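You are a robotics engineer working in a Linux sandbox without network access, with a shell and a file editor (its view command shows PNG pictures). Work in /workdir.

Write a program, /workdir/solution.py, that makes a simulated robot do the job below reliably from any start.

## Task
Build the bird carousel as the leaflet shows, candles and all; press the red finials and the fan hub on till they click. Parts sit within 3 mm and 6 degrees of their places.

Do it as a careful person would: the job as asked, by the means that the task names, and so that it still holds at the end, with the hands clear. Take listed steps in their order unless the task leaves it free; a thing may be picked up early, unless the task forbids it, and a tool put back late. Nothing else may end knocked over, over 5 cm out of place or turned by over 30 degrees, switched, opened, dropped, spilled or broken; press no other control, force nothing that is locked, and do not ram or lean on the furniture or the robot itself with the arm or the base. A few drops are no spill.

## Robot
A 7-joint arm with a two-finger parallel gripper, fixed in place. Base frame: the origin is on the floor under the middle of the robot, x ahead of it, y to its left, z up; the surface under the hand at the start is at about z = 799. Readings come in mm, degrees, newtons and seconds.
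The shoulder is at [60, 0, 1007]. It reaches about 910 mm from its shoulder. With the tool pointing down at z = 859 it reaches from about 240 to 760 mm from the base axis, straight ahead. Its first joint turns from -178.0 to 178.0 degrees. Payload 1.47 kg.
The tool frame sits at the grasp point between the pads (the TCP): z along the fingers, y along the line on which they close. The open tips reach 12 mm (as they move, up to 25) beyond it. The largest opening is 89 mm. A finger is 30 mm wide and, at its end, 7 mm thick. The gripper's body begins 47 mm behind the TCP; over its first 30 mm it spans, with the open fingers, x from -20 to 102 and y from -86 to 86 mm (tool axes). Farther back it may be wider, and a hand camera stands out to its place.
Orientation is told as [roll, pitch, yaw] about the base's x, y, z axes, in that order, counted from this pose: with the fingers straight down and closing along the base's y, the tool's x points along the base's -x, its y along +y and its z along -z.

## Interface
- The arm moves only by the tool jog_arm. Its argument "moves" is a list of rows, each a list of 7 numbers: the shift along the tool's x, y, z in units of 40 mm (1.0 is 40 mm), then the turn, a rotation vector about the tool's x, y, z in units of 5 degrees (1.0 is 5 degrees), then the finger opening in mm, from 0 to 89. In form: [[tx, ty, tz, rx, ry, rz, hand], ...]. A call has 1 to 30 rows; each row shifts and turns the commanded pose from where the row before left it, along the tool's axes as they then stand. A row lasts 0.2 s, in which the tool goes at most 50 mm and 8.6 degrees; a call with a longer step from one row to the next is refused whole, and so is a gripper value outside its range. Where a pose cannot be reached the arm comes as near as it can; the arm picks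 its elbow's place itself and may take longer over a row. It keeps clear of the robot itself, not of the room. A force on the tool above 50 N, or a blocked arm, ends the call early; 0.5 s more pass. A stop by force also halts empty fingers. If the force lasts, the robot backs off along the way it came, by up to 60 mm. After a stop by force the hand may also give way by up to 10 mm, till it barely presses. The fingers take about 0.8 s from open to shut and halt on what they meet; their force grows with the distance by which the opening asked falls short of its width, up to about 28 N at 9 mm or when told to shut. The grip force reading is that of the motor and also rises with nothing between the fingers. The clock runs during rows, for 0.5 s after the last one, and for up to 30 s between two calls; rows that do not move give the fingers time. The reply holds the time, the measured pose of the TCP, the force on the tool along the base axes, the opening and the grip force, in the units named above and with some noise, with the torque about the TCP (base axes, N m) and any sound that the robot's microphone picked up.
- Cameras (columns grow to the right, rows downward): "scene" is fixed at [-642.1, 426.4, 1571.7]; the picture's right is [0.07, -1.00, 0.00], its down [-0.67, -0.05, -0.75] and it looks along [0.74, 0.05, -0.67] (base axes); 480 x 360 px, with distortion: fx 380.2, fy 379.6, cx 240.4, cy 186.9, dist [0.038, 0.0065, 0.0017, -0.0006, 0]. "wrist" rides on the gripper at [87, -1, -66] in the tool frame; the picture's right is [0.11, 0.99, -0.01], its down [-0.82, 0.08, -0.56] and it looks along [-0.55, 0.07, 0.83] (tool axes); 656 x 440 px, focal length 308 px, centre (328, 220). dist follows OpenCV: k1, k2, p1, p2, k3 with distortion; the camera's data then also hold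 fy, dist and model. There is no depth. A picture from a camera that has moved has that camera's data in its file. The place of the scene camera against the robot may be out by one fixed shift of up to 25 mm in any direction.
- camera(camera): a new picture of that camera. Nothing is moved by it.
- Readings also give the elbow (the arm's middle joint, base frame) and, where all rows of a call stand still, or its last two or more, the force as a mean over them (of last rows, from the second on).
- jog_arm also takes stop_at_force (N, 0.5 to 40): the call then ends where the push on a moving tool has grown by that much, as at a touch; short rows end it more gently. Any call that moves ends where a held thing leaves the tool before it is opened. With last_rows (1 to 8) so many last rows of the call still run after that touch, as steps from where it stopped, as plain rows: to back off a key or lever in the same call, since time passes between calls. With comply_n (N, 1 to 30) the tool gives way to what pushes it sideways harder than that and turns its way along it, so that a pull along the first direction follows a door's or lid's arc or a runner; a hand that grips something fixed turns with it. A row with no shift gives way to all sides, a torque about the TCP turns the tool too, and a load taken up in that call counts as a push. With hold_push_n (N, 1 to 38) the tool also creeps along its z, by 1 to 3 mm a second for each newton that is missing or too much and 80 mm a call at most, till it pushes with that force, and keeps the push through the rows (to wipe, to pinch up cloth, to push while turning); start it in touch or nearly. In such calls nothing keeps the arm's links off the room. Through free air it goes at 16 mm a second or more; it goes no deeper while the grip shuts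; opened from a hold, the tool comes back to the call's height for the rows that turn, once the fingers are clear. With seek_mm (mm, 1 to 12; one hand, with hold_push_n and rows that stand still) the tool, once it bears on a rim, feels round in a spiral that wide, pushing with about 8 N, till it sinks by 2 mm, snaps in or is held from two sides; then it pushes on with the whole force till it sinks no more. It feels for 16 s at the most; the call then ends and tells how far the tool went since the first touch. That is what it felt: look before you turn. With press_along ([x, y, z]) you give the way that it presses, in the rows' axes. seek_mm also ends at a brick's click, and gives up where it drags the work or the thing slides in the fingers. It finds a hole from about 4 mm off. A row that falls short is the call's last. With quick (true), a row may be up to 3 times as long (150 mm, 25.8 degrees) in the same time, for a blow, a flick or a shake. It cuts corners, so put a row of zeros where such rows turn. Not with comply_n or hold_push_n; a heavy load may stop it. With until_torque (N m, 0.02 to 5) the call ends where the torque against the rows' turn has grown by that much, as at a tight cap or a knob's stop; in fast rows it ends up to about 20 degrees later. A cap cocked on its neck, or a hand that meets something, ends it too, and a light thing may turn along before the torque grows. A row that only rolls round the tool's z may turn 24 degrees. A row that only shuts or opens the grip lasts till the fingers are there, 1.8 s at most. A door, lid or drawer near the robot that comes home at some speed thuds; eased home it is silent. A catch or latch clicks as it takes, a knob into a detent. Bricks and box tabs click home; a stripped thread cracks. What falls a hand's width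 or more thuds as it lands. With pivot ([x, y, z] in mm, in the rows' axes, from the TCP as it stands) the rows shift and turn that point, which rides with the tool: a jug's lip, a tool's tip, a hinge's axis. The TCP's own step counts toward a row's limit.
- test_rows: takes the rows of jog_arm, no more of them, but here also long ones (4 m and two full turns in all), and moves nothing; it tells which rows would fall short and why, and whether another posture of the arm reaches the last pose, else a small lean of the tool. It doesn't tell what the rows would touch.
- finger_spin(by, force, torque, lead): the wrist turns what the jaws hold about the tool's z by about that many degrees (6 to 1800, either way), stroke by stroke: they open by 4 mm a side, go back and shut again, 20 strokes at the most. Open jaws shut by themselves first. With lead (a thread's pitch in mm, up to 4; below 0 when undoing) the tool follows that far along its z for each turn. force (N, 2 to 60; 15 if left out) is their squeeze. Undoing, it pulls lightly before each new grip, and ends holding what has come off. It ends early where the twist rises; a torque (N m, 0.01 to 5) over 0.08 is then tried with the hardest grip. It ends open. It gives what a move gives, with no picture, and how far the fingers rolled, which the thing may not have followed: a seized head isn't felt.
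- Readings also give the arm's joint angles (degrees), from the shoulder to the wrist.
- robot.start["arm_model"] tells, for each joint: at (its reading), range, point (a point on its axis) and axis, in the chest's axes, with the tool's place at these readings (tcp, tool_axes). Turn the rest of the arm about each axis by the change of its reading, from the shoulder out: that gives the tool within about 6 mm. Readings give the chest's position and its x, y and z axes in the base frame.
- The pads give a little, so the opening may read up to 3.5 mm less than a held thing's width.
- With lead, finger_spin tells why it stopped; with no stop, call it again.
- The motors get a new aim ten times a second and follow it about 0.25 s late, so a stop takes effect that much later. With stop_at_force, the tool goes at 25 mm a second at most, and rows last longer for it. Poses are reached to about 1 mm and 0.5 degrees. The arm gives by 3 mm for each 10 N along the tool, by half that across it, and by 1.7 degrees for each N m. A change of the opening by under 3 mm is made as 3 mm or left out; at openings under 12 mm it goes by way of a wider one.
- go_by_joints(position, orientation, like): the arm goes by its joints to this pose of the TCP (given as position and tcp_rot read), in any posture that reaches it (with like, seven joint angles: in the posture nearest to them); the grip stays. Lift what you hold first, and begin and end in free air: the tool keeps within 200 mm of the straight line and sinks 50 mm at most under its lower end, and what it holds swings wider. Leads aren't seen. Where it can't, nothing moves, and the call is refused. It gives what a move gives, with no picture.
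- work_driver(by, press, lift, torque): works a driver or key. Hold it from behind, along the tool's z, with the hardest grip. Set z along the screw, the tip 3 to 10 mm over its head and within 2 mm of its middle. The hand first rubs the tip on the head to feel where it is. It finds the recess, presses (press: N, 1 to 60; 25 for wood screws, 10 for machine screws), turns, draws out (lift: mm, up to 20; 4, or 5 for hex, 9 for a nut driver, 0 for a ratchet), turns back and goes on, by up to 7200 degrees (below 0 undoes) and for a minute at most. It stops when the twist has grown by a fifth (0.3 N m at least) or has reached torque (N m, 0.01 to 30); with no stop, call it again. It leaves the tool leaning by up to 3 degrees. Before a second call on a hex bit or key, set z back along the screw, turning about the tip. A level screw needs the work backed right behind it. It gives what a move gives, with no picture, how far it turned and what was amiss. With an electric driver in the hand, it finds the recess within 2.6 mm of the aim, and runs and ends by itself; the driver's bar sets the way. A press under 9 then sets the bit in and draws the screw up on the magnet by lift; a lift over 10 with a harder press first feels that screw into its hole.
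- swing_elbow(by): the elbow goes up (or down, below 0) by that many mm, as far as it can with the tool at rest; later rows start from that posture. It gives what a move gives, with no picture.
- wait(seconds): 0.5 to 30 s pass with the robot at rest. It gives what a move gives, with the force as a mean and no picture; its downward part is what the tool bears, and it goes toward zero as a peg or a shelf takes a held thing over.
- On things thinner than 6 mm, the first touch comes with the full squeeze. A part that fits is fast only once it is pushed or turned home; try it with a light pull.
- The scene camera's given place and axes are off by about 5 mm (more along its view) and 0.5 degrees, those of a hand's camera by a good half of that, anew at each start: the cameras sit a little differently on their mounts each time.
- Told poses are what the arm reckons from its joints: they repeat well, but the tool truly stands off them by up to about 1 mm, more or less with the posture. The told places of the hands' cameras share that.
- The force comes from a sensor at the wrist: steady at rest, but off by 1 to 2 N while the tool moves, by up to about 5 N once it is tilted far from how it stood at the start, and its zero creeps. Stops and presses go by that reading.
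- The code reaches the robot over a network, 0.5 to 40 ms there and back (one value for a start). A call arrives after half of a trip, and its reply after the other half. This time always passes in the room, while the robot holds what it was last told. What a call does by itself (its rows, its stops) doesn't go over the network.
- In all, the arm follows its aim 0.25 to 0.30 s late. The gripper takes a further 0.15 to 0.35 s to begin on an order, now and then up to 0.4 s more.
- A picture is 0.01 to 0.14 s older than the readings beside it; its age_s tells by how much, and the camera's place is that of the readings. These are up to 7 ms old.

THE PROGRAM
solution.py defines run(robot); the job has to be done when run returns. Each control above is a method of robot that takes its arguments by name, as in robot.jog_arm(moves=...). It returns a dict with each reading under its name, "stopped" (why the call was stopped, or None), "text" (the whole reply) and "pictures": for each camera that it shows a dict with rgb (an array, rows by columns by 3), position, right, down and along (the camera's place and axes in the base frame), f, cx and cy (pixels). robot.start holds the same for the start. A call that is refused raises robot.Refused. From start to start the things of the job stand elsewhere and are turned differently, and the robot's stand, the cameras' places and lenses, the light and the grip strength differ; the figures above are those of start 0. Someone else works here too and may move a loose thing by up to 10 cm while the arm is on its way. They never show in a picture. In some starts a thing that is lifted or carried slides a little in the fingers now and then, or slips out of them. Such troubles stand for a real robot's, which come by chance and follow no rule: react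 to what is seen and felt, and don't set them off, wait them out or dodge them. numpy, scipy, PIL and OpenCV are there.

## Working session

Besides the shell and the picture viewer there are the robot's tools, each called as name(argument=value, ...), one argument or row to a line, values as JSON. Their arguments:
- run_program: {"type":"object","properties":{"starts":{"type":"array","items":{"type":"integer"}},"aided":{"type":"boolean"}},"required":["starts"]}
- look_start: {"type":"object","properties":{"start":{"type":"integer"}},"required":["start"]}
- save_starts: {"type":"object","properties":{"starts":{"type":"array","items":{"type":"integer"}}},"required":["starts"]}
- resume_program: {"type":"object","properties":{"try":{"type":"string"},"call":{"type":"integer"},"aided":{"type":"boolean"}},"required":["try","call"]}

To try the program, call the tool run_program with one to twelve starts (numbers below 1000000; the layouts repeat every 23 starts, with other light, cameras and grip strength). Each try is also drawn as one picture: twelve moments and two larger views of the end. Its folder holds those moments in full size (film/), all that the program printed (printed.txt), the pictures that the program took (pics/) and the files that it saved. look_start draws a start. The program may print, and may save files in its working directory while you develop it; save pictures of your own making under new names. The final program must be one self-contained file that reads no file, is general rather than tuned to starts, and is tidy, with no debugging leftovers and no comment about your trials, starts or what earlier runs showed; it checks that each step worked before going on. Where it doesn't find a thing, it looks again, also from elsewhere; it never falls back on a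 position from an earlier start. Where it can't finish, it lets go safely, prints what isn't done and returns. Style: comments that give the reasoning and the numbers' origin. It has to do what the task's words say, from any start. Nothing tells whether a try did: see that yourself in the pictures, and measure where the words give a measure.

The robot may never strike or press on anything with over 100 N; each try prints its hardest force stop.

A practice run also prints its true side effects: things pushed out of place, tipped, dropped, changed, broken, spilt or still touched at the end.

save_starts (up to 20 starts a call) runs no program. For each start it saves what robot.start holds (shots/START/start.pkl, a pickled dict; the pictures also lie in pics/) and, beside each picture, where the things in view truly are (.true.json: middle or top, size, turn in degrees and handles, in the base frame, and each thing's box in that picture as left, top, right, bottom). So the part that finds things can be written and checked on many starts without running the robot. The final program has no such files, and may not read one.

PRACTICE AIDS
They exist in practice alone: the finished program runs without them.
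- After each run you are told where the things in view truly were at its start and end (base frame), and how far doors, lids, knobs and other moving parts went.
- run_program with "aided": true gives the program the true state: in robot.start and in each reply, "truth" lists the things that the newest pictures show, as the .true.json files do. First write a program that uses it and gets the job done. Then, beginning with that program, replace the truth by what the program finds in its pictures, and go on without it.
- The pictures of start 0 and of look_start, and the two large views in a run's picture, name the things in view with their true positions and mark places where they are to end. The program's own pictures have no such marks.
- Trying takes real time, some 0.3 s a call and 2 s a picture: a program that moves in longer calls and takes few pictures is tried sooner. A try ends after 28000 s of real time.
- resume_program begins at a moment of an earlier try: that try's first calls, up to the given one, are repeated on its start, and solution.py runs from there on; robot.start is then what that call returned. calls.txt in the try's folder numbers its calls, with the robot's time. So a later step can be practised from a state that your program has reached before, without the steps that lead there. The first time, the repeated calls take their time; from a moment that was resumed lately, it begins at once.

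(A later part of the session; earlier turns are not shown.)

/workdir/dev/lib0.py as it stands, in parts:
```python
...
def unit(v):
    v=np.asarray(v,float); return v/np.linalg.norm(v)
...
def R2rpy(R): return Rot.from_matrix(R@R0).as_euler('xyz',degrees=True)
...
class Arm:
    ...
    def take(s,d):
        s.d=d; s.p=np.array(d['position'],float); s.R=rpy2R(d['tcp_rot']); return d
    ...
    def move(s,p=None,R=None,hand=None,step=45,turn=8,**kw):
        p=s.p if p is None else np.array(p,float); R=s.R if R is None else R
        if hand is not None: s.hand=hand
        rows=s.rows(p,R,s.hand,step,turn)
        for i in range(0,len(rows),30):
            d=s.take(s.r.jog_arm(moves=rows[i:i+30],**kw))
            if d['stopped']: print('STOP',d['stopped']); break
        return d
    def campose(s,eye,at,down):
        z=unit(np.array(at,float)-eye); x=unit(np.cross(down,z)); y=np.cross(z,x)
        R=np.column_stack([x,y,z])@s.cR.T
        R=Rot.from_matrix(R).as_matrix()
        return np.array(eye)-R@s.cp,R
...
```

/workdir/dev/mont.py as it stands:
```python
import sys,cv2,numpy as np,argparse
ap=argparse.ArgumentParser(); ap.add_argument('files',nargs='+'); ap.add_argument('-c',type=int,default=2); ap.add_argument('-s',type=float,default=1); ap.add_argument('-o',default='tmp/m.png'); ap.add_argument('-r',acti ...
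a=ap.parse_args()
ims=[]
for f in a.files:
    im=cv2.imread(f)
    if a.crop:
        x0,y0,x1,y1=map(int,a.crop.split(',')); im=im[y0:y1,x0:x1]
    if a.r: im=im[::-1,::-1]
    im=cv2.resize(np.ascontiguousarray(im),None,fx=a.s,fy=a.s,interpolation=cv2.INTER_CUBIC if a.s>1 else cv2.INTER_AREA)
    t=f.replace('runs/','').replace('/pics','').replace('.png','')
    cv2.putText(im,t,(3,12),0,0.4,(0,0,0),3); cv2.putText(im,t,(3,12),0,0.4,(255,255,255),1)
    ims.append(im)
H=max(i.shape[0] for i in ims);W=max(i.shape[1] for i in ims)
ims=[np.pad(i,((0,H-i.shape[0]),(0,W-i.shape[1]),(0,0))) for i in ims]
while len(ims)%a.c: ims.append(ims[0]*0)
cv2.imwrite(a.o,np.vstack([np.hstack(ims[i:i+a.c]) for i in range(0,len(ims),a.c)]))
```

run_program(
  starts=[0],
  aided=true,
)

```text
start 0: the program ran to its end; ended at 144 s after 101 calls; force stops 0; side effects: none; picture: runs/005_start0/film.png
truly, at the start (base frame, mm): carousel turntable middle [662.0, 262.0, 869.0], turned 67.0 degrees; little blue bird middle [595.0, 49.0, 817.0], turned 48.0 degrees; little blue bird middle [497.0, -47.0, 817.0], turned -32.0 degrees; turned pillar middle [495.0, 187.0, 863.0], turned -178.0 degrees; turned pillar middle [525.0, 154.0, 863.0], turned -35.0 degrees; bridge bar middle [371.0, 41.0, 804.0], turned -43.0 degrees; fan vane middle [22.0, 454.0, 819.0], turned 138.0 degrees; fan vane middle [67.0, 504.0, 819.0], turned 138.0 degrees; fan vane middle [112.0, 554.0, 819.0], turned 138.0 degrees; fan vane middle [77.0, 362.0, 814.0], turned 0.0 degrees; fan vane middle [146.0, 434.0, 819.0], turned -42.0 degrees; fan vane middle [223.0, 432.0, 805.0], turned 61.0 degrees; little red candle middle [462.0, 158.0, 830.0], turned -119.0 degrees; little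 red candle middle [492.0, 124.0, 830.0], turned 21.0 degrees; little red candle middle [521.0, 91.0, 830.0], turned 58.0 degrees; little red candle middle [555.0, 120.0, 830.0], turned 87.0 degrees
truly, at the end (base frame, mm): carousel turntable middle [662.0, 262.0, 869.0], turned 67.0 degrees; little blue bird middle [595.0, 49.0, 817.0], turned 48.0 degrees; bridge bar middle [371.0, 41.0, 804.0], turned -43.0 degrees; fan vane middle [22.0, 454.0, 819.0], turned 138.0 degrees; fan vane middle [67.0, 504.0, 819.0], turned 138.0 degrees; fan vane middle [112.0, 554.0, 819.0], turned 138.0 degrees; fan vane middle [77.0, 362.0, 814.0], turned 0.0 degrees; fan vane middle [146.0, 434.0, 819.0], turned -42.0 degrees; fan vane middle [223.0, 432.0, 805.0], turned 61.0 degrees; little red candle middle [521.0, 91.0, 830.0], turned 58.0 degrees; little red candle middle [555.0, 120.0, 830.0], turned 87.0 degrees; 100 gram weight middle [652.0, 351.0, 818.0], turned -21.0 degrees; olive soap cake middle [539.0, 309.0, 819.0], turned 0.0 degrees; 200 gram weight middle [756.0, 350.0, 823.0], turned -33.0 degrees; 50 gram weight middle [605.0, 392.0, 814.0], turned -68.0 degrees; drilled parts board middle [480.0, 171.0, 807.0], turned -48.0 degrees
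 -17.2, 0.4, 155.0, -16.8, 41.5, -83.9] 84.1 []
[370. 154. 808.] 44 80 [396. 164. 860.] [395.4 163.7 858.9] [-77.0, -38.1, 98.7, 122.7, 26.7, 77.1, 146.2] 92.3 [{'name': 'red finial', 'centre': [370.0, 154.0, 808.0], 'size': [18.0, 18.0, 21.0], 'yaw': -136.0, 'tilt': 90, 'foot_top_z': [799.0, 817.0]}]
[439. -54. 808.] 0 45 [437. -65. 858.] [436.9 -64.6 857.7] [-75.9, -30.4, 68.3, 150.6, 48.4, 40.2, 140.8] 96.5 []
[439. -54. 808.] 90 45 [450. -56. 858.] [448.8 -55.6 858.2] [-5.5, -3.4, -7.4, 140.2, 14.7, 46.2, 72.8] 101.2 []
[497. -47. 817.] 58 30 [494. -73. 870.] [493.4 -72.4 869.9] [-13.1, -0.3, -5.5, 137.7, 38.9, 42.6, 80.5] 105.1 [{'name': 'little blue bird', 'centre': [497.0, -47.0, 817.0], 'size': [40.0, 16.0, 36.0], 'yaw': -32.0, 'tilt': 0, 'foot_top_z': [799.0, 835.0]}]
[497. -47. 817.] -32 35 [475. -46. 872.] [474.5 -46.1 871.3] [35.6, -13.1, -41.3, 150.2, -42.3, 27.1, -111.9] 112.6 [{'name': 'little blue bird', 'centre': [497.0, -47.0, 817.0], 'size': [40.0, 16.0, 36.0], 'yaw': -32.0, 'tilt': 0, 'foot_top_z': [799.0, 835.0]}]
[497. -47. 817.] 58 90 [524. -24. 849.] [522.6 -23.2 848.7] [61.2, 41.8, -61.7, 108.4, 7.9, 69.3, 124.4] 120.7 [{'name': 'little blue bird', 'centre': [497.0, -47.0, 817.0], 'size': [40.0, 16.0, 36.0], 'yaw': -32.0, 'tilt': 0, 'foot_top_z': [799.0, 835.0]}]
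[471.  24. 807.] 30 90 [506.  32. 839.] [505.6  31.9 838.2] [57.8, 49.6, -62.0, 97.6, 23.1, 87.5, 143.2] 125.8 []
[371.  41. 807.] 47 90 [402.  59. 854.] [402.2  58.8 853.9] [93.7, 85.1, -96.5, 121.0, 49.0, 100.4, 107.3] 131.3 [{'name': 'bridge bar', 'centre': [371.0, 41.0, 804.0], 'size': [147.0, 21.0, 10.0], 'yaw': -43.0, 'tilt': 0, 'foot_top_z': [799.0, 809.0]}]
[500. 150. 870.] 47 30 [456.  88. 953.] [456.9  87.  952. ] [103.4, 68.0, -119.5, 143.9, 80.0, 89.1, 92.9] 135.3 [{'name': 'turned pillar', 'centre': [495.0, 187.0, 863.0], 'size': [15.0, 15.0, 118.0], 'yaw': -178.0, 'tilt': 0, 'foot_top_z': [804.0, 922.0]}, {'name': 'turned pillar', 'centre': [525.0, 154.0, 863.0], 'size': [15.0, 15.0, 118.0], 'yaw': -35.0, 'tilt': 0, 'foot_top_z': [804.0, 922.0]}]
[662. 262. 860.] 0 40 [617. 251. 942.] [617.5 251.2 942.2] [80.8, 91.1, -113.1, 96.2, 92.3, 97.4, 171.6] 140.4 [{'name': 'carousel turntable', 'centre': [662.0, 262.0, 869.0], 'size': [78.0, 78.0, 141.0], 'yaw': 67.0, 'tilt': 0, 'foot_top_z': [799.0, 940.0]}]
refused it found no way there; nothing moved
[662. 262. 920.] 20 40 [653. 247. 976.] [652.6 247.2 976.7] [74.3, 79.6, -107.9, 86.9, 88.8, 94.4, 152.0] 143.8 []
```

```bash
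cd /workdir; F=($(ls runs/005_start0/pics/*wrist.png)); echo ${#F[@]}; cut -c1-170 runs/005_start0/printed.txt; python3 dev/mont.py -r -c 3 ${F[@]:1:12}; python3 dev/mont.py -r -c 3 -o tmp/m1.png ${F[@]:13:15}
```

```text
27
0 [-109.71929995  633.8109677  1024.215622  ] [-108.5  634.3 1025.7] [94.6, 27.1, 27.2, 81.8, -49.3, 68.9, -86.6] 6.5
1 [-167.97240261  628.89339515  912.04435335] [-167.5  628.9  912. ] [100.9, 37.1, 25.5, 83.9, -56.7, 63.7, -73.6] 7.8
2 [-74.0404604  553.87820135 930.73956479] [-75.9 554.2 930.9] [88.1, 14.9, 27.5, 112.8, -52.9, 51.8, -74.4] 9.8
[ 22. 454. 819.] 48 90 [ 53. 472. 846.] [ 53.6 471.1 844.3] [70.0, 31.1, 14.5, 97.2, 11.6, 80.6, -142.6] 15.0 [{'name': 'fan vane', 'centre': [22.0, 454.0, 819.0], 'size'
[ 22. 454. 819.] 48 35 [ 18. 433. 874.] [ 19.5 432.9 875.3] [69.6, -5.9, 30.9, 143.4, -27.3, 32.3, -99.2] 20.4 [{'name': 'fan vane', 'centre': [22.0, 454.0, 819.0], 'size
[146. 434. 819.] 138 35 [167. 430. 874.] [166.5 429.6 873.8] [38.0, -1.7, 31.3, 138.2, 33.1, 39.6, 92.4] 28.7 [{'name': 'fan vane', 'centre': [146.0, 434.0, 819.0], 'size
[ 77. 362. 814.] 48 90 [108. 380. 841.] [107.4 379.9 840.8] [21.5, 31.0, 58.4, 116.8, -8.1, 76.0, -134.8] 37.8 [{'name': 'fan vane', 'centre': [77.0, 362.0, 814.0], 'size
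[ 77. 362. 814.] 90 35 [ 88. 343. 869.] [ 87.4 343.  868.7] [115.1, -32.3, -39.1, 166.5, -42.1, 23.6, -150.0] 43.4 [{'name': 'fan vane', 'centre': [77.0, 362.0, 814.0], '
[223. 432. 805.] 60 90 [249. 456. 832.] [248.6 456.4 830.9] [27.6, 62.0, 63.7, 76.9, -37.9, 103.2, -141.5] 49.1 [{'name': 'fan vane', 'centre': [223.0, 432.0, 805.0], 'si
[223. 432. 805.] 150 40 [240. 434. 861.] [239.5 435.  861.1] [34.0, 9.2, 28.1, 127.1, 17.4, 45.1, 85.6] 57.2 [{'name': 'fan vane', 'centre': [223.0, 432.0, 805.0], 'size'
[223. 432. 805.] -30 40 [206. 430. 861.] [205.7 429.6 861.1] [43.7, 11.0, 35.1, 124.0, -26.4, 55.6, -48.5] 63.7 [{'name': 'fan vane', 'centre': [223.0, 432.0, 805.0], 'si
[223. 432. 805.] 60 40 [225. 415. 861.] [226.  413.9 861.2] [87.8, -3.3, -19.5, 145.5, -10.6, 22.3, -156.2] 69.2 [{'name': 'fan vane', 'centre': [223.0, 432.0, 805.0], 's
[261. 275. 810.] 0 90 [295. 264. 897.] [294.8 263.6 897.2] [52.4, 5.1, -16.7, 123.9, 20.0, 81.0, -146.9] 75.3 []
[261. 275. 810.] 45 40 [237. 236. 892.] [237.4 236.4 891.8] [78.1, -47.0, -27.5, 169.4, -35.4, 42.9, -138.8] 79.7 []
[370. 154. 808.] -46 45 [361. 148. 858.] [360.4 147.4 857.8] [31.1, -17.2, 0.4, 155.0, -16.8, 41.5, -83.9] 84.1 []
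[370. 154. 808.] 44 80 [396. 164. 860.] [395.4 163.7 858.9] [-77.0, -38.1, 98.7, 122.7, 26.7, 77.1, 146.2] 92.3 [{'name': 'red finial', 'centre': [370.0, 154.0, 808.0], '
[439. -54. 808.] 0 45 [437. -65. 858.] [436.9 -64.6 857.7] [-75.9, -30.4, 68.3, 150.6, 48.4, 40.2, 140.8] 96.5 []
[439. -54. 808.] 90 45 [450. -56. 858.] [448.8 -55.6 858.2] [-5.5, -3.4, -7.4, 140.2, 14.7, 46.2, 72.8] 101.2 []
[497. -47. 817.] 58 30 [494. -73. 870.] [493.4 -72.4 869.9] [-13.1, -0.3, -5.5, 137.7, 38.9, 42.6, 80.5] 105.1 [{'name': 'little blue bird', 'centre': [497.0, -47.0, 817.
[497. -47. 817.] -32 35 [475. -46. 872.] [474.5 -46.1 871.3] [35.6, -13.1, -41.3, 150.2, -42.3, 27.1, -111.9] 112.6 [{'name': 'little blue bird', 'centre': [497.0, -47.0,
[497. -47. 817.] 58 90 [524. -24. 849.] [522.6 -23.2 848.7] [61.2, 41.8, -61.7, 108.4, 7.9, 69.3, 124.4] 120.7 [{'name': 'little blue bird', 'centre': [497.0, -47.0, 817.
[471.  24. 807.] 30 90 [506.  32. 839.] [505.6  31.9 838.2] [57.8, 49.6, -62.0, 97.6, 23.1, 87.5, 143.2] 125.8 []
[371.  41. 807.] 47 90 [402.  59. 854.] [402.2  58.8 853.9] [93.7, 85.1, -96.5, 121.0, 49.0, 100.4, 107.3] 131.3 [{'name': 'bridge bar', 'centre': [371.0, 41.0, 804.0], '
[500. 150. 870.] 47 30 [456.  88. 953.] [456.9  87.  952. ] [103.4, 68.0, -119.5, 143.9, 80.0, 89.1, 92.9] 135.3 [{'name': 'turned pillar', 'centre': [495.0, 187.0, 863.0
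[662. 262. 860.] 0 40 [617. 251. 942.] [617.5 251.2 942.2] [80.8, 91.1, -113.1, 96.2, 92.3, 97.4, 171.6] 140.4 [{'name': 'carousel turntable', 'centre': [662.0, 262.0, 86
refused it found no way there; nothing moved
[662. 262. 920.] 20 40 [653. 247. 976.] [652.6 247.2 976.7] [74.3, 79.6, -107.9, 86.9, 88.8, 94.4, 152.0] 143.8 []
```

View /workdir/tmp/m.png

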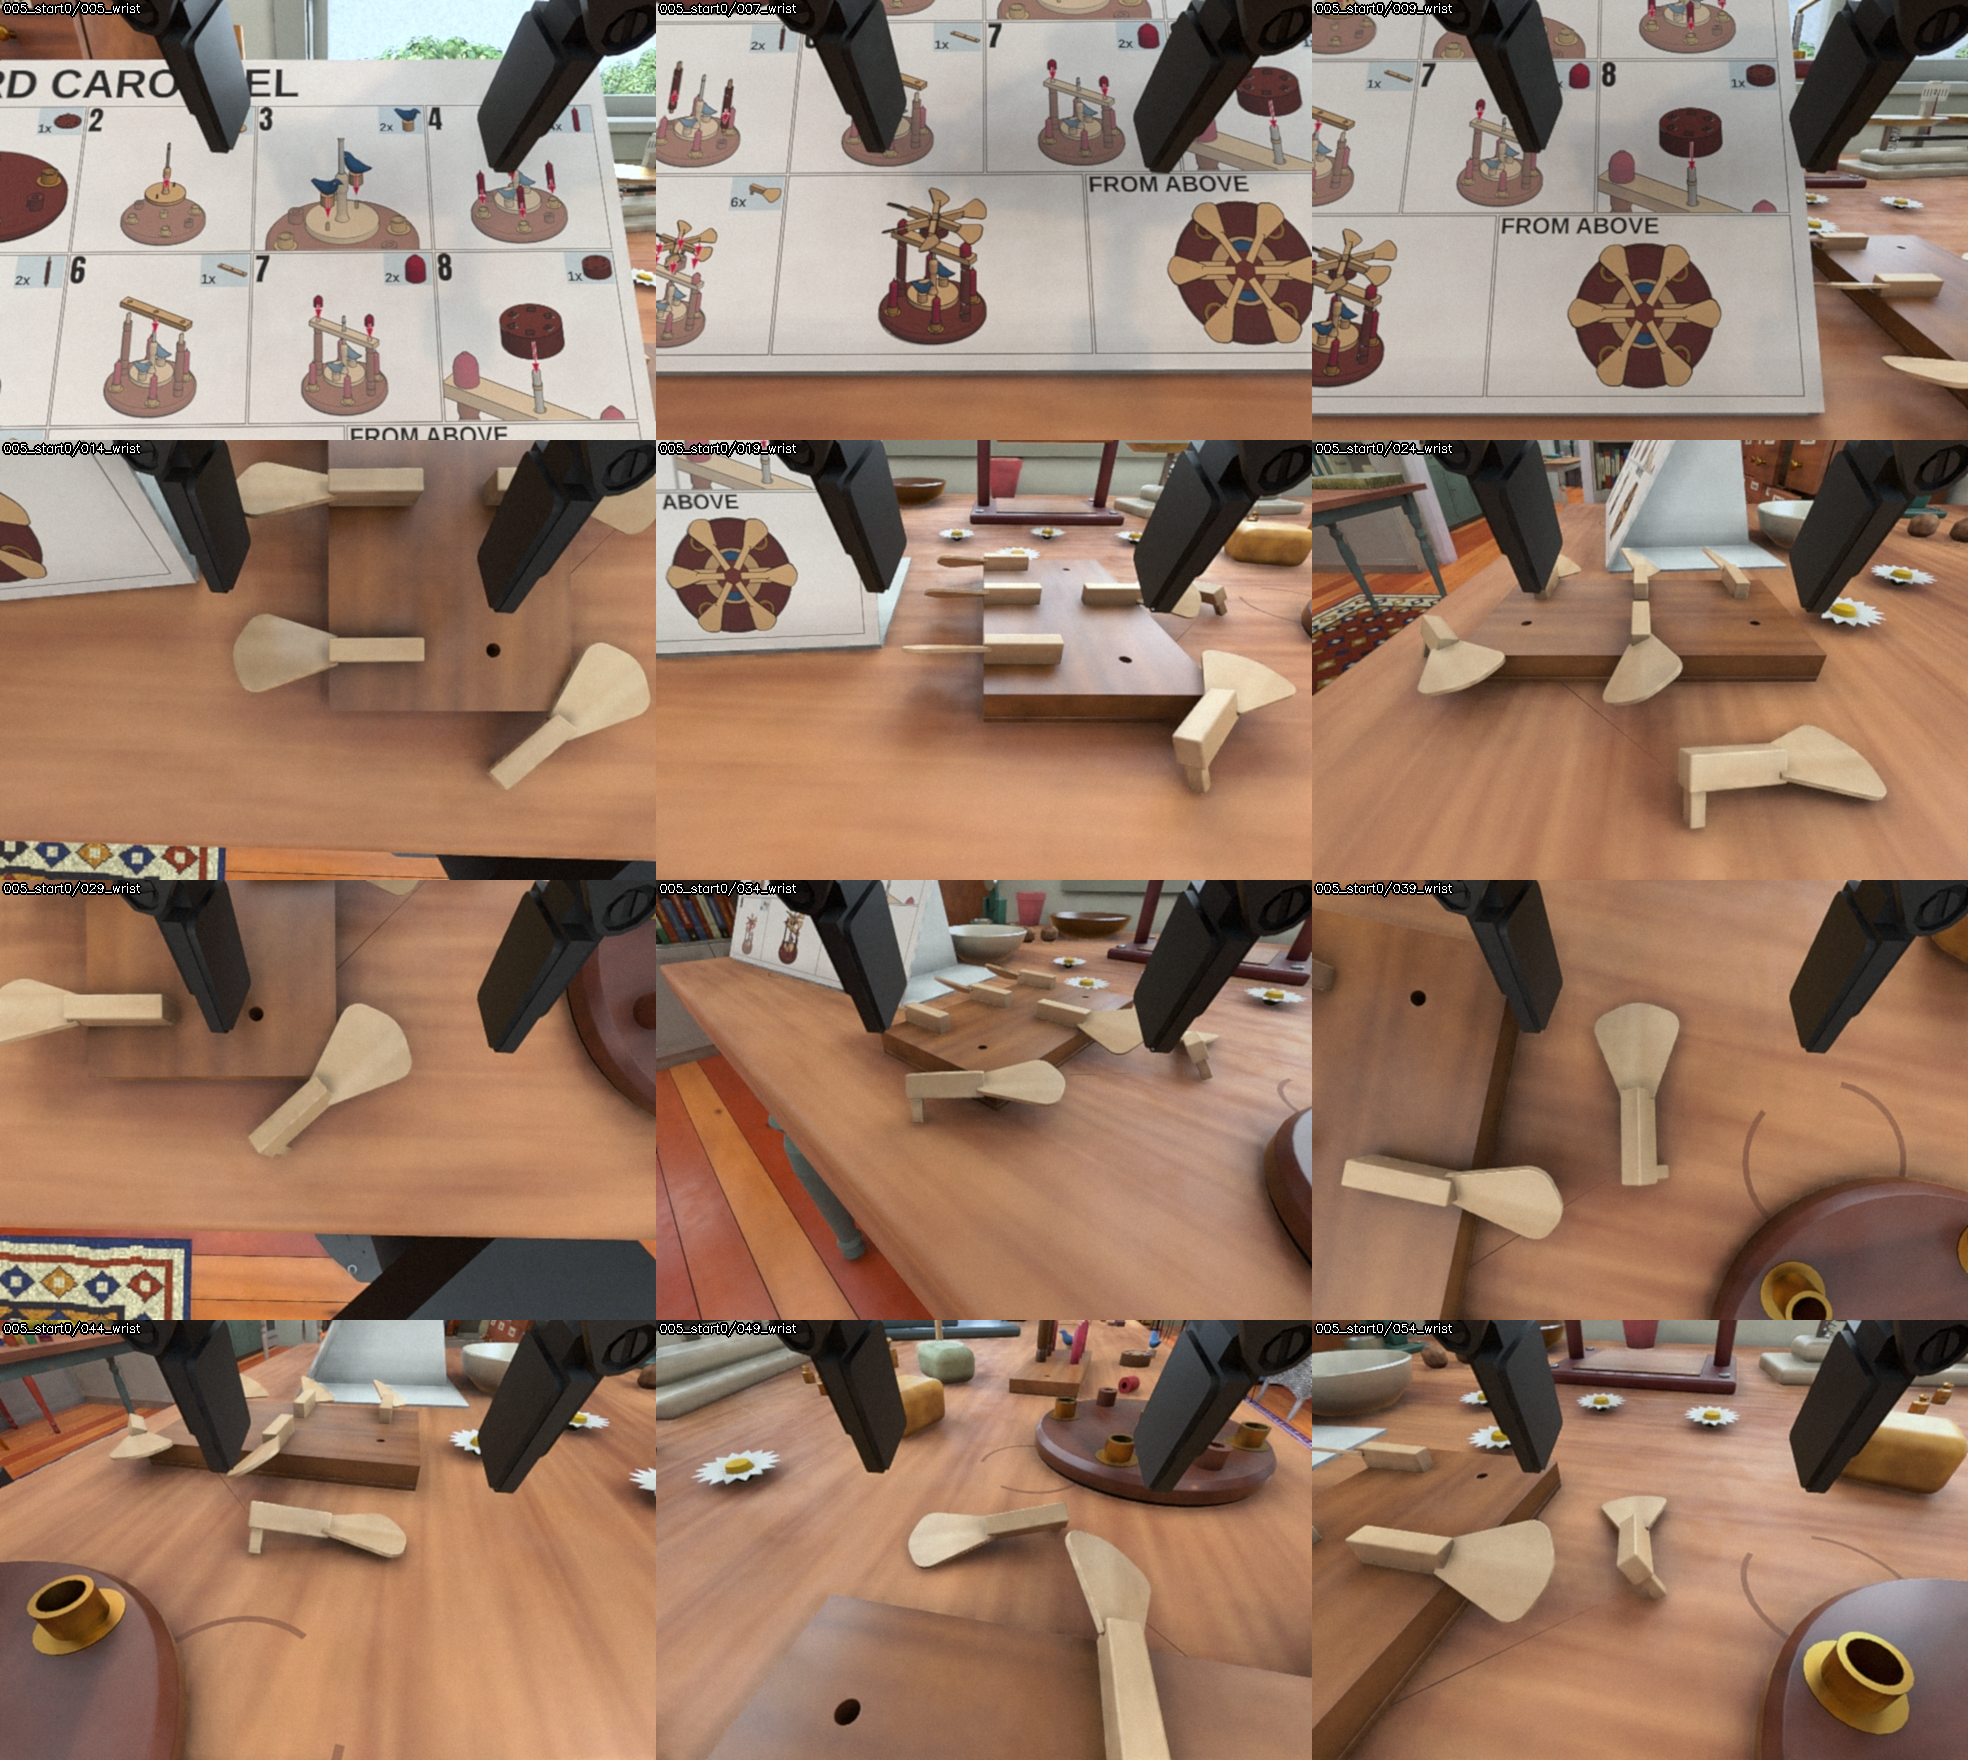

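View /workdir/tmp/m1.png

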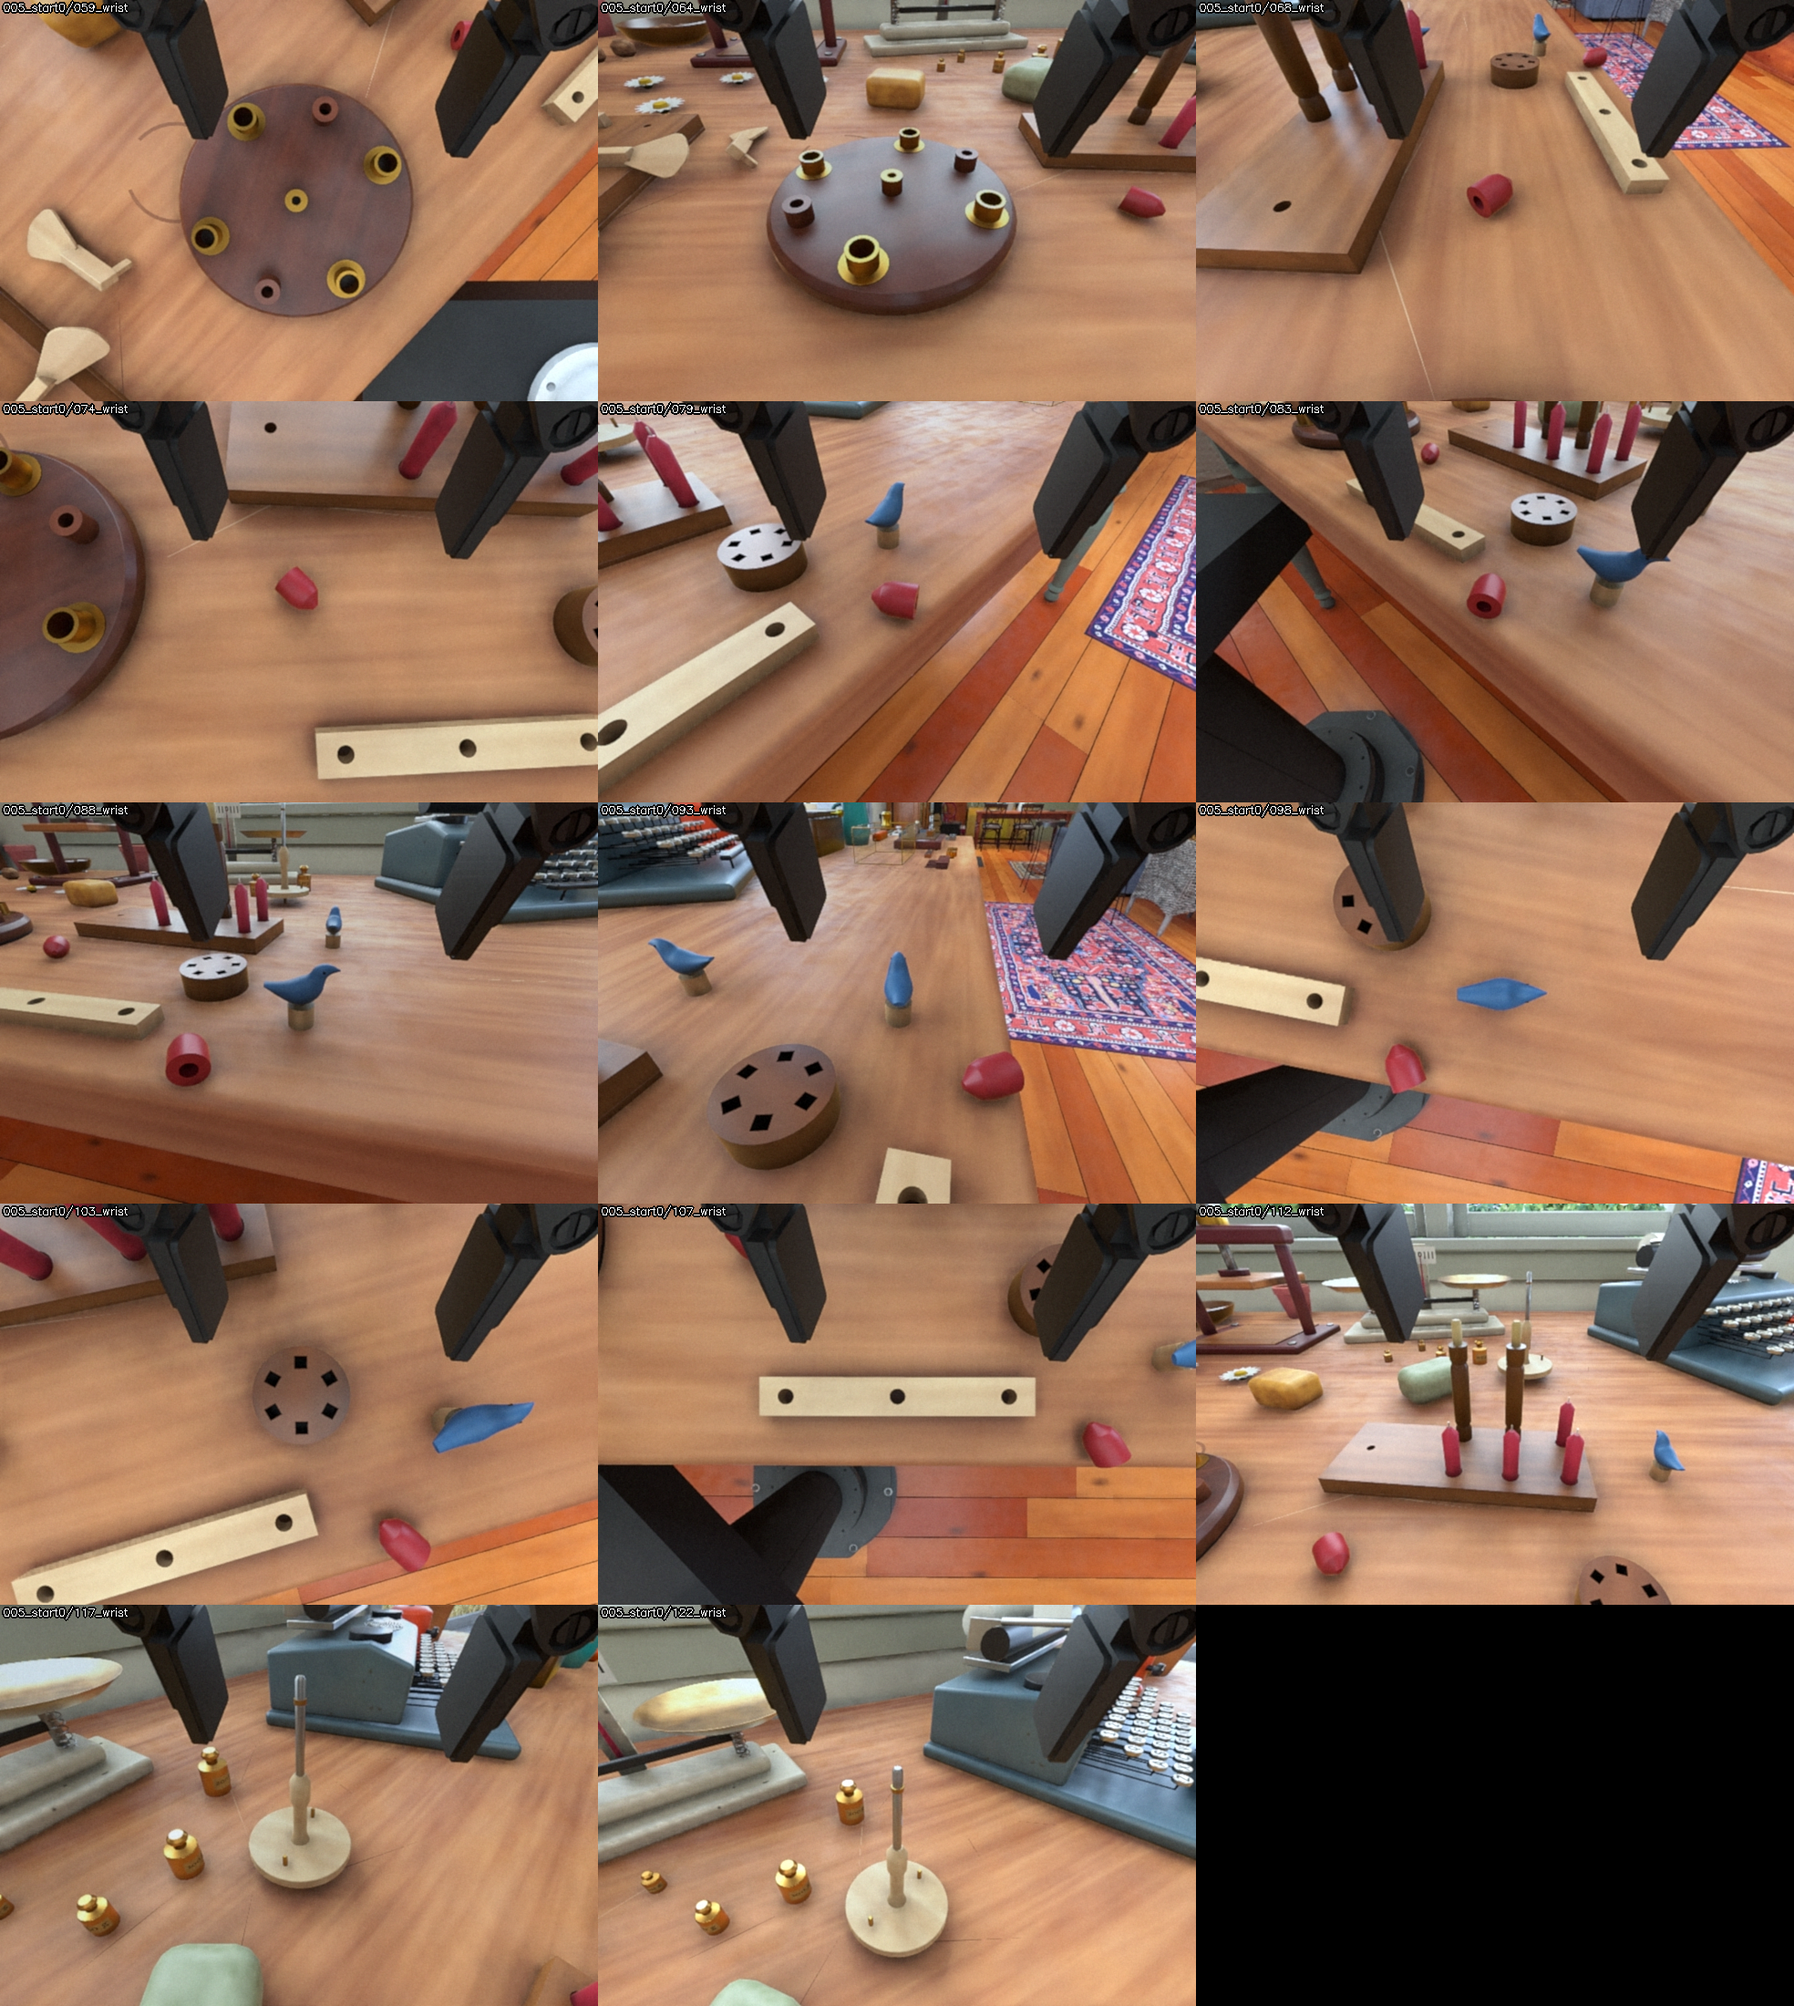

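```bash
cd /workdir; cat > dev/crops.py <<'E'
import sys,cv2,numpy as np
# usage: out cols size  file:u:v:half ...   (u,v in the 180-rotated picture)
out,cols,size=sys.argv[1],int(sys.argv[2]),int(sys.argv[3]); ims=[]
for a in sys.argv[4:]:
    f,u,v,h=a.split(':'); u,v,h=int(u),int(v),int(h)
    im=np.pad(cv2.imread(f)[::-1,::-1],((h,h),(h,h),(0,0)))
    ims.append(cv2.resize(im[v:v+2*h,u:u+2*h],(size,size),interpolation=cv2.INTER_CUBIC))
while len(ims)%cols: ims.append(ims[0]*0)
cv2.imwrite(out,np.vstack([np.hstack(ims[i:i+cols]) for i in range(0,len(ims),cols)]))
E
P=runs/005_start0/pics; python3 dev/crops.py tmp/m.png 4 450 $P/122_wrist.png:328:200:35 $P/117_wrist.png:330:100:35 $P/117_wrist.png:330:245:75 $P/112_wrist.png:320:170:60 $P/005_wrist.png:340:190:65 $P/005_wrist.png:535:360:65 $P/009_wrist.png:332:315:85 $P/007_wrist.png:280:265:85 $P/024_wrist.png:470:335:120 $P/019_wrist.png:570:280:85 $P/044_wrist.png:328:210:90 $P/054_wrist.png:322:225:60
```

```text
(no output)
```

View /workdir/tmp/m.png

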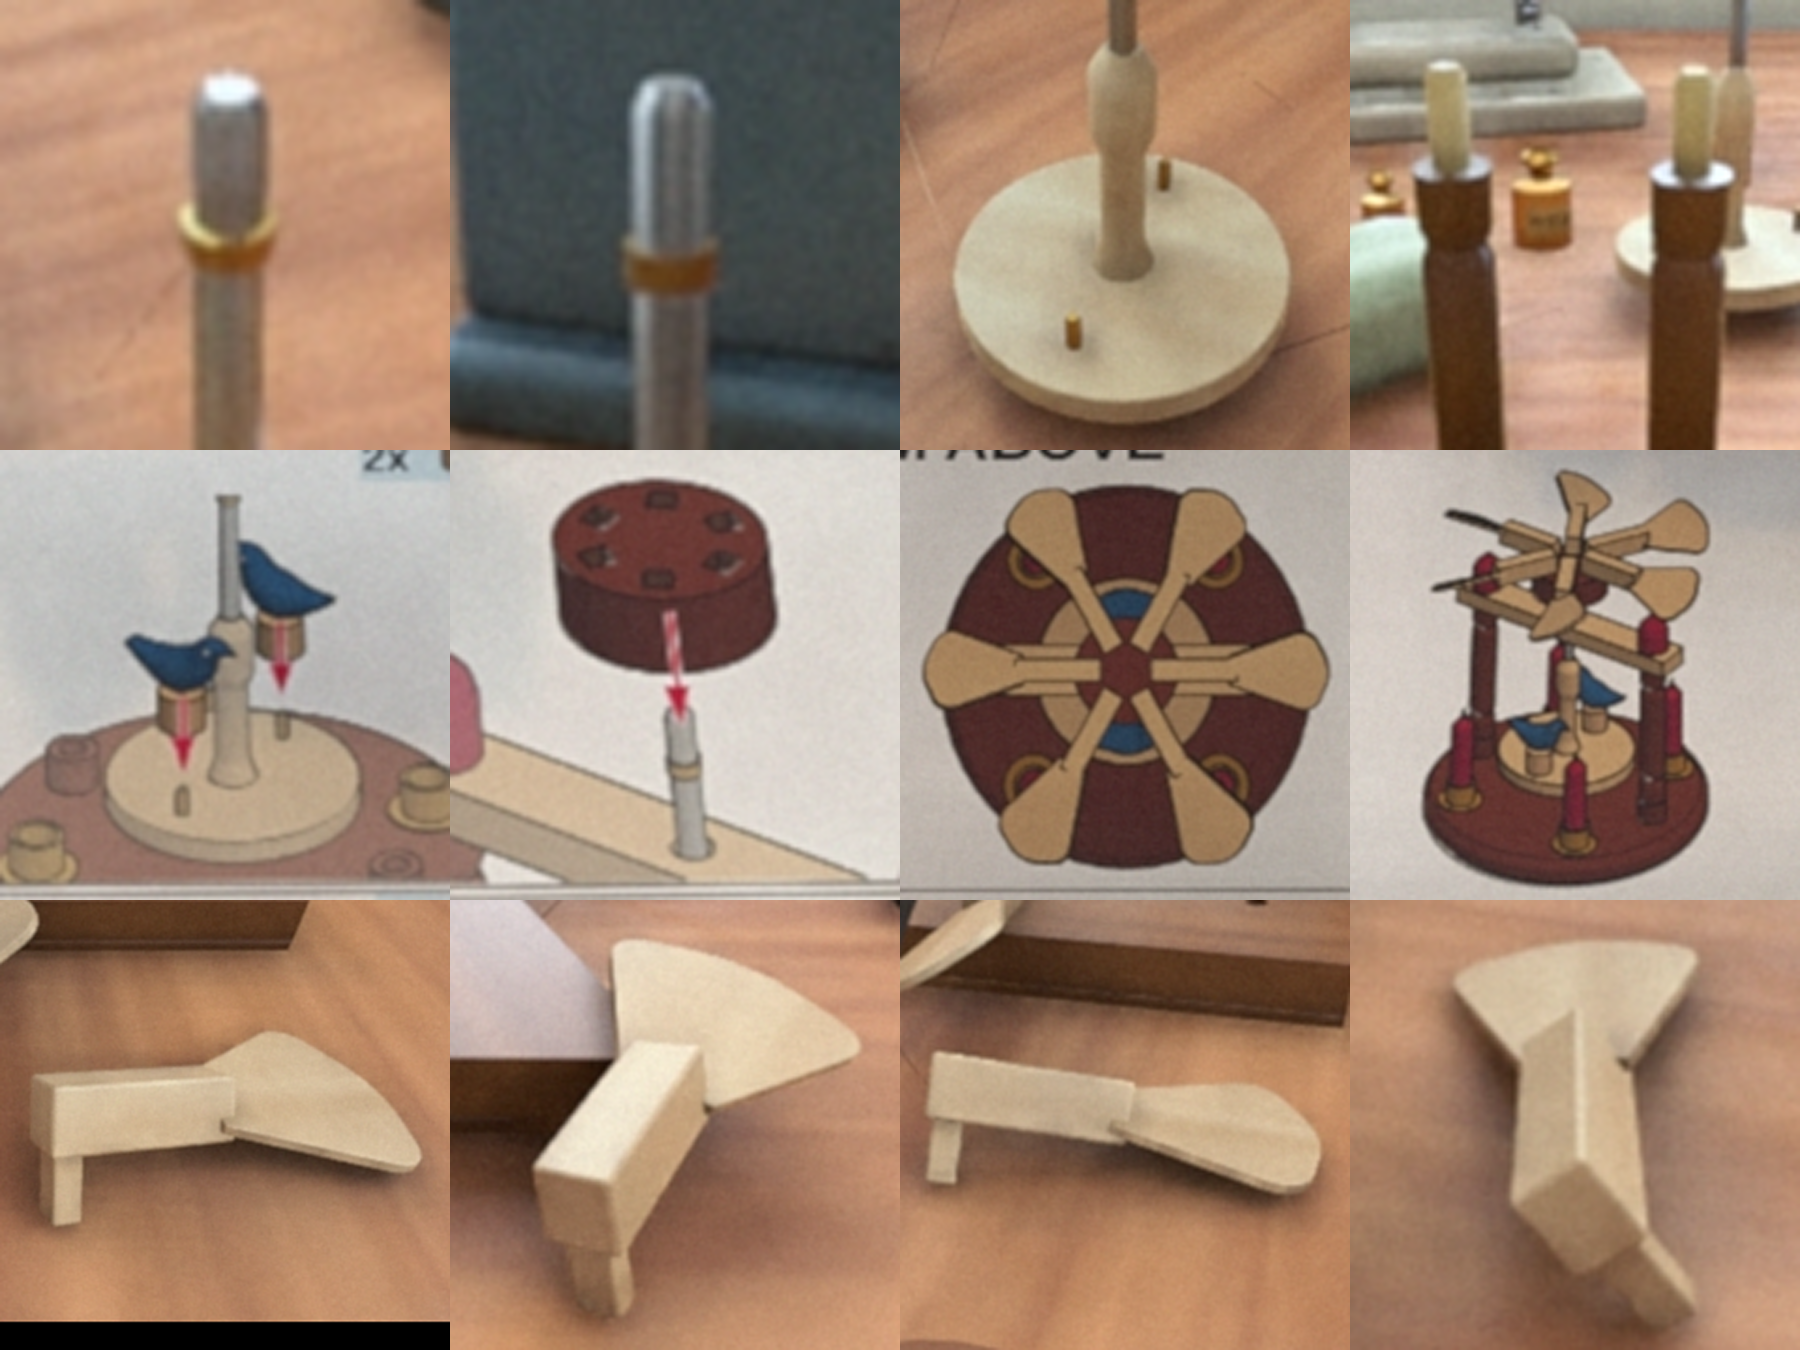

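```bash
cd /workdir
cat > dev/kin0.py <<'E'
def axis_rot(a,t):
    K=np.array([[0,-a[2],a[1]],[a[2],0,-a[0]],[-a[1],a[0],0]])
    return np.eye(3)+np.sin(t)[:,None,None]*K+(1-np.cos(t))[:,None,None]*(K@K)
class Kin:
    def __init__(s,st):
        m=st['arm_model']; c=np.array(st['chest position'])
        s.at=np.array(m['at']); s.rng=np.array(m['range']); s.pt=np.array(m['point'])+c; s.ax=np.array([unit(a) for a in m['axis']])
        s.tcp=np.array(m['tcp'])+c; s.R=Rot.from_matrix(np.array(m['tool_axes']).T).as_matrix()
    def fk(s,q):
        q=np.atleast_2d(q); n=len(q); R=np.tile(np.eye(3),(n,1,1)); t=np.zeros((n,3)); P=[];A=[]
        for j in range(7):
            p=R@s.pt[j]+t; P.append(p); A.append(R@s.ax[j])
            R=R@axis_rot(s.ax[j],np.radians(q[:,j]-s.at[j])); t=p-R@s.pt[j]
        return R@s.tcp+t,R@s.R,np.stack(P,1),np.stack(A,1)
    def ik(s,p,R):
        q=np.array([[np.degrees(np.arctan2(p[1],p[0]-60)),0,0,100,0,80,j7] for j7 in (-120,0,120)],float)
        for i in range(40):
            x,Q,P,A=s.fk(q)
            e=np.hstack([(p-x)/300,Rot.from_matrix(R@Q.transpose(0,2,1)).as_rotvec()])
            J=np.concatenate([np.cross(A,x[:,None]-P)/300,A],2).transpose(0,2,1); J[:,:,2]=0
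            dq=(J.transpose(0,2,1)@np.linalg.solve(J@J.transpose(0,2,1)+1e-3*np.eye(6),e[...,None]))[...,0]
            dq*=np.minimum(1,0.4/np.abs(dq).max(1,keepdims=True).clip(1e-9))
            q=np.clip(q+np.degrees(dq),s.rng[:,0]+5,s.rng[:,1]-5)
        k=np.argmin(np.linalg.norm(e,axis=1)); return q[k],np.linalg.norm(e[k])
E
cat dev/lib0.py dev/kin0.py > solution.py; cat >> solution.py <<'E'
import pickle,time
def run(robot):
    t0=time.time()
    a=Arm(robot); k=Kin(robot.start); log=[]
    a.move([*a.p[:2],1130])
    views=[(360,az) for az in (0,25,50,75,100)]+[(560,az) for az in (90,70,50,30,10,-10)]
    for i,(r,az) in enumerate(views):
        h=np.array([np.cos(np.radians(az)),np.sin(np.radians(az)),0])
        eye=np.array([60,0,1200.])+h*r
        p,R=a.campose(eye,eye-[0,0,1],-h)
        if i==0:
            q,e=k.ik(p,R)
            try: a.take(robot.go_by_joints(position=p.tolist(),orientation=R2rpy(R).tolist(),like=q.tolist()))
            except robot.Refused as ex: print('refused',ex); return
            print(q.round(),a.d['joint angles'],a.d['time'])
        else: a.move(p,R)
        d=robot.camera(camera='wrist')
        log.append(dict(read={x:y for x,y in a.d.items() if x not in('pictures','truth')},pic=d['pictures']['wrist'],truth=d.get('truth')))
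    print(a.d['joint angles'],a.d['time'],time.time()-t0)
    pickle.dump(log,open('survey.pkl','wb'))
E
```

```text
(no output)
```

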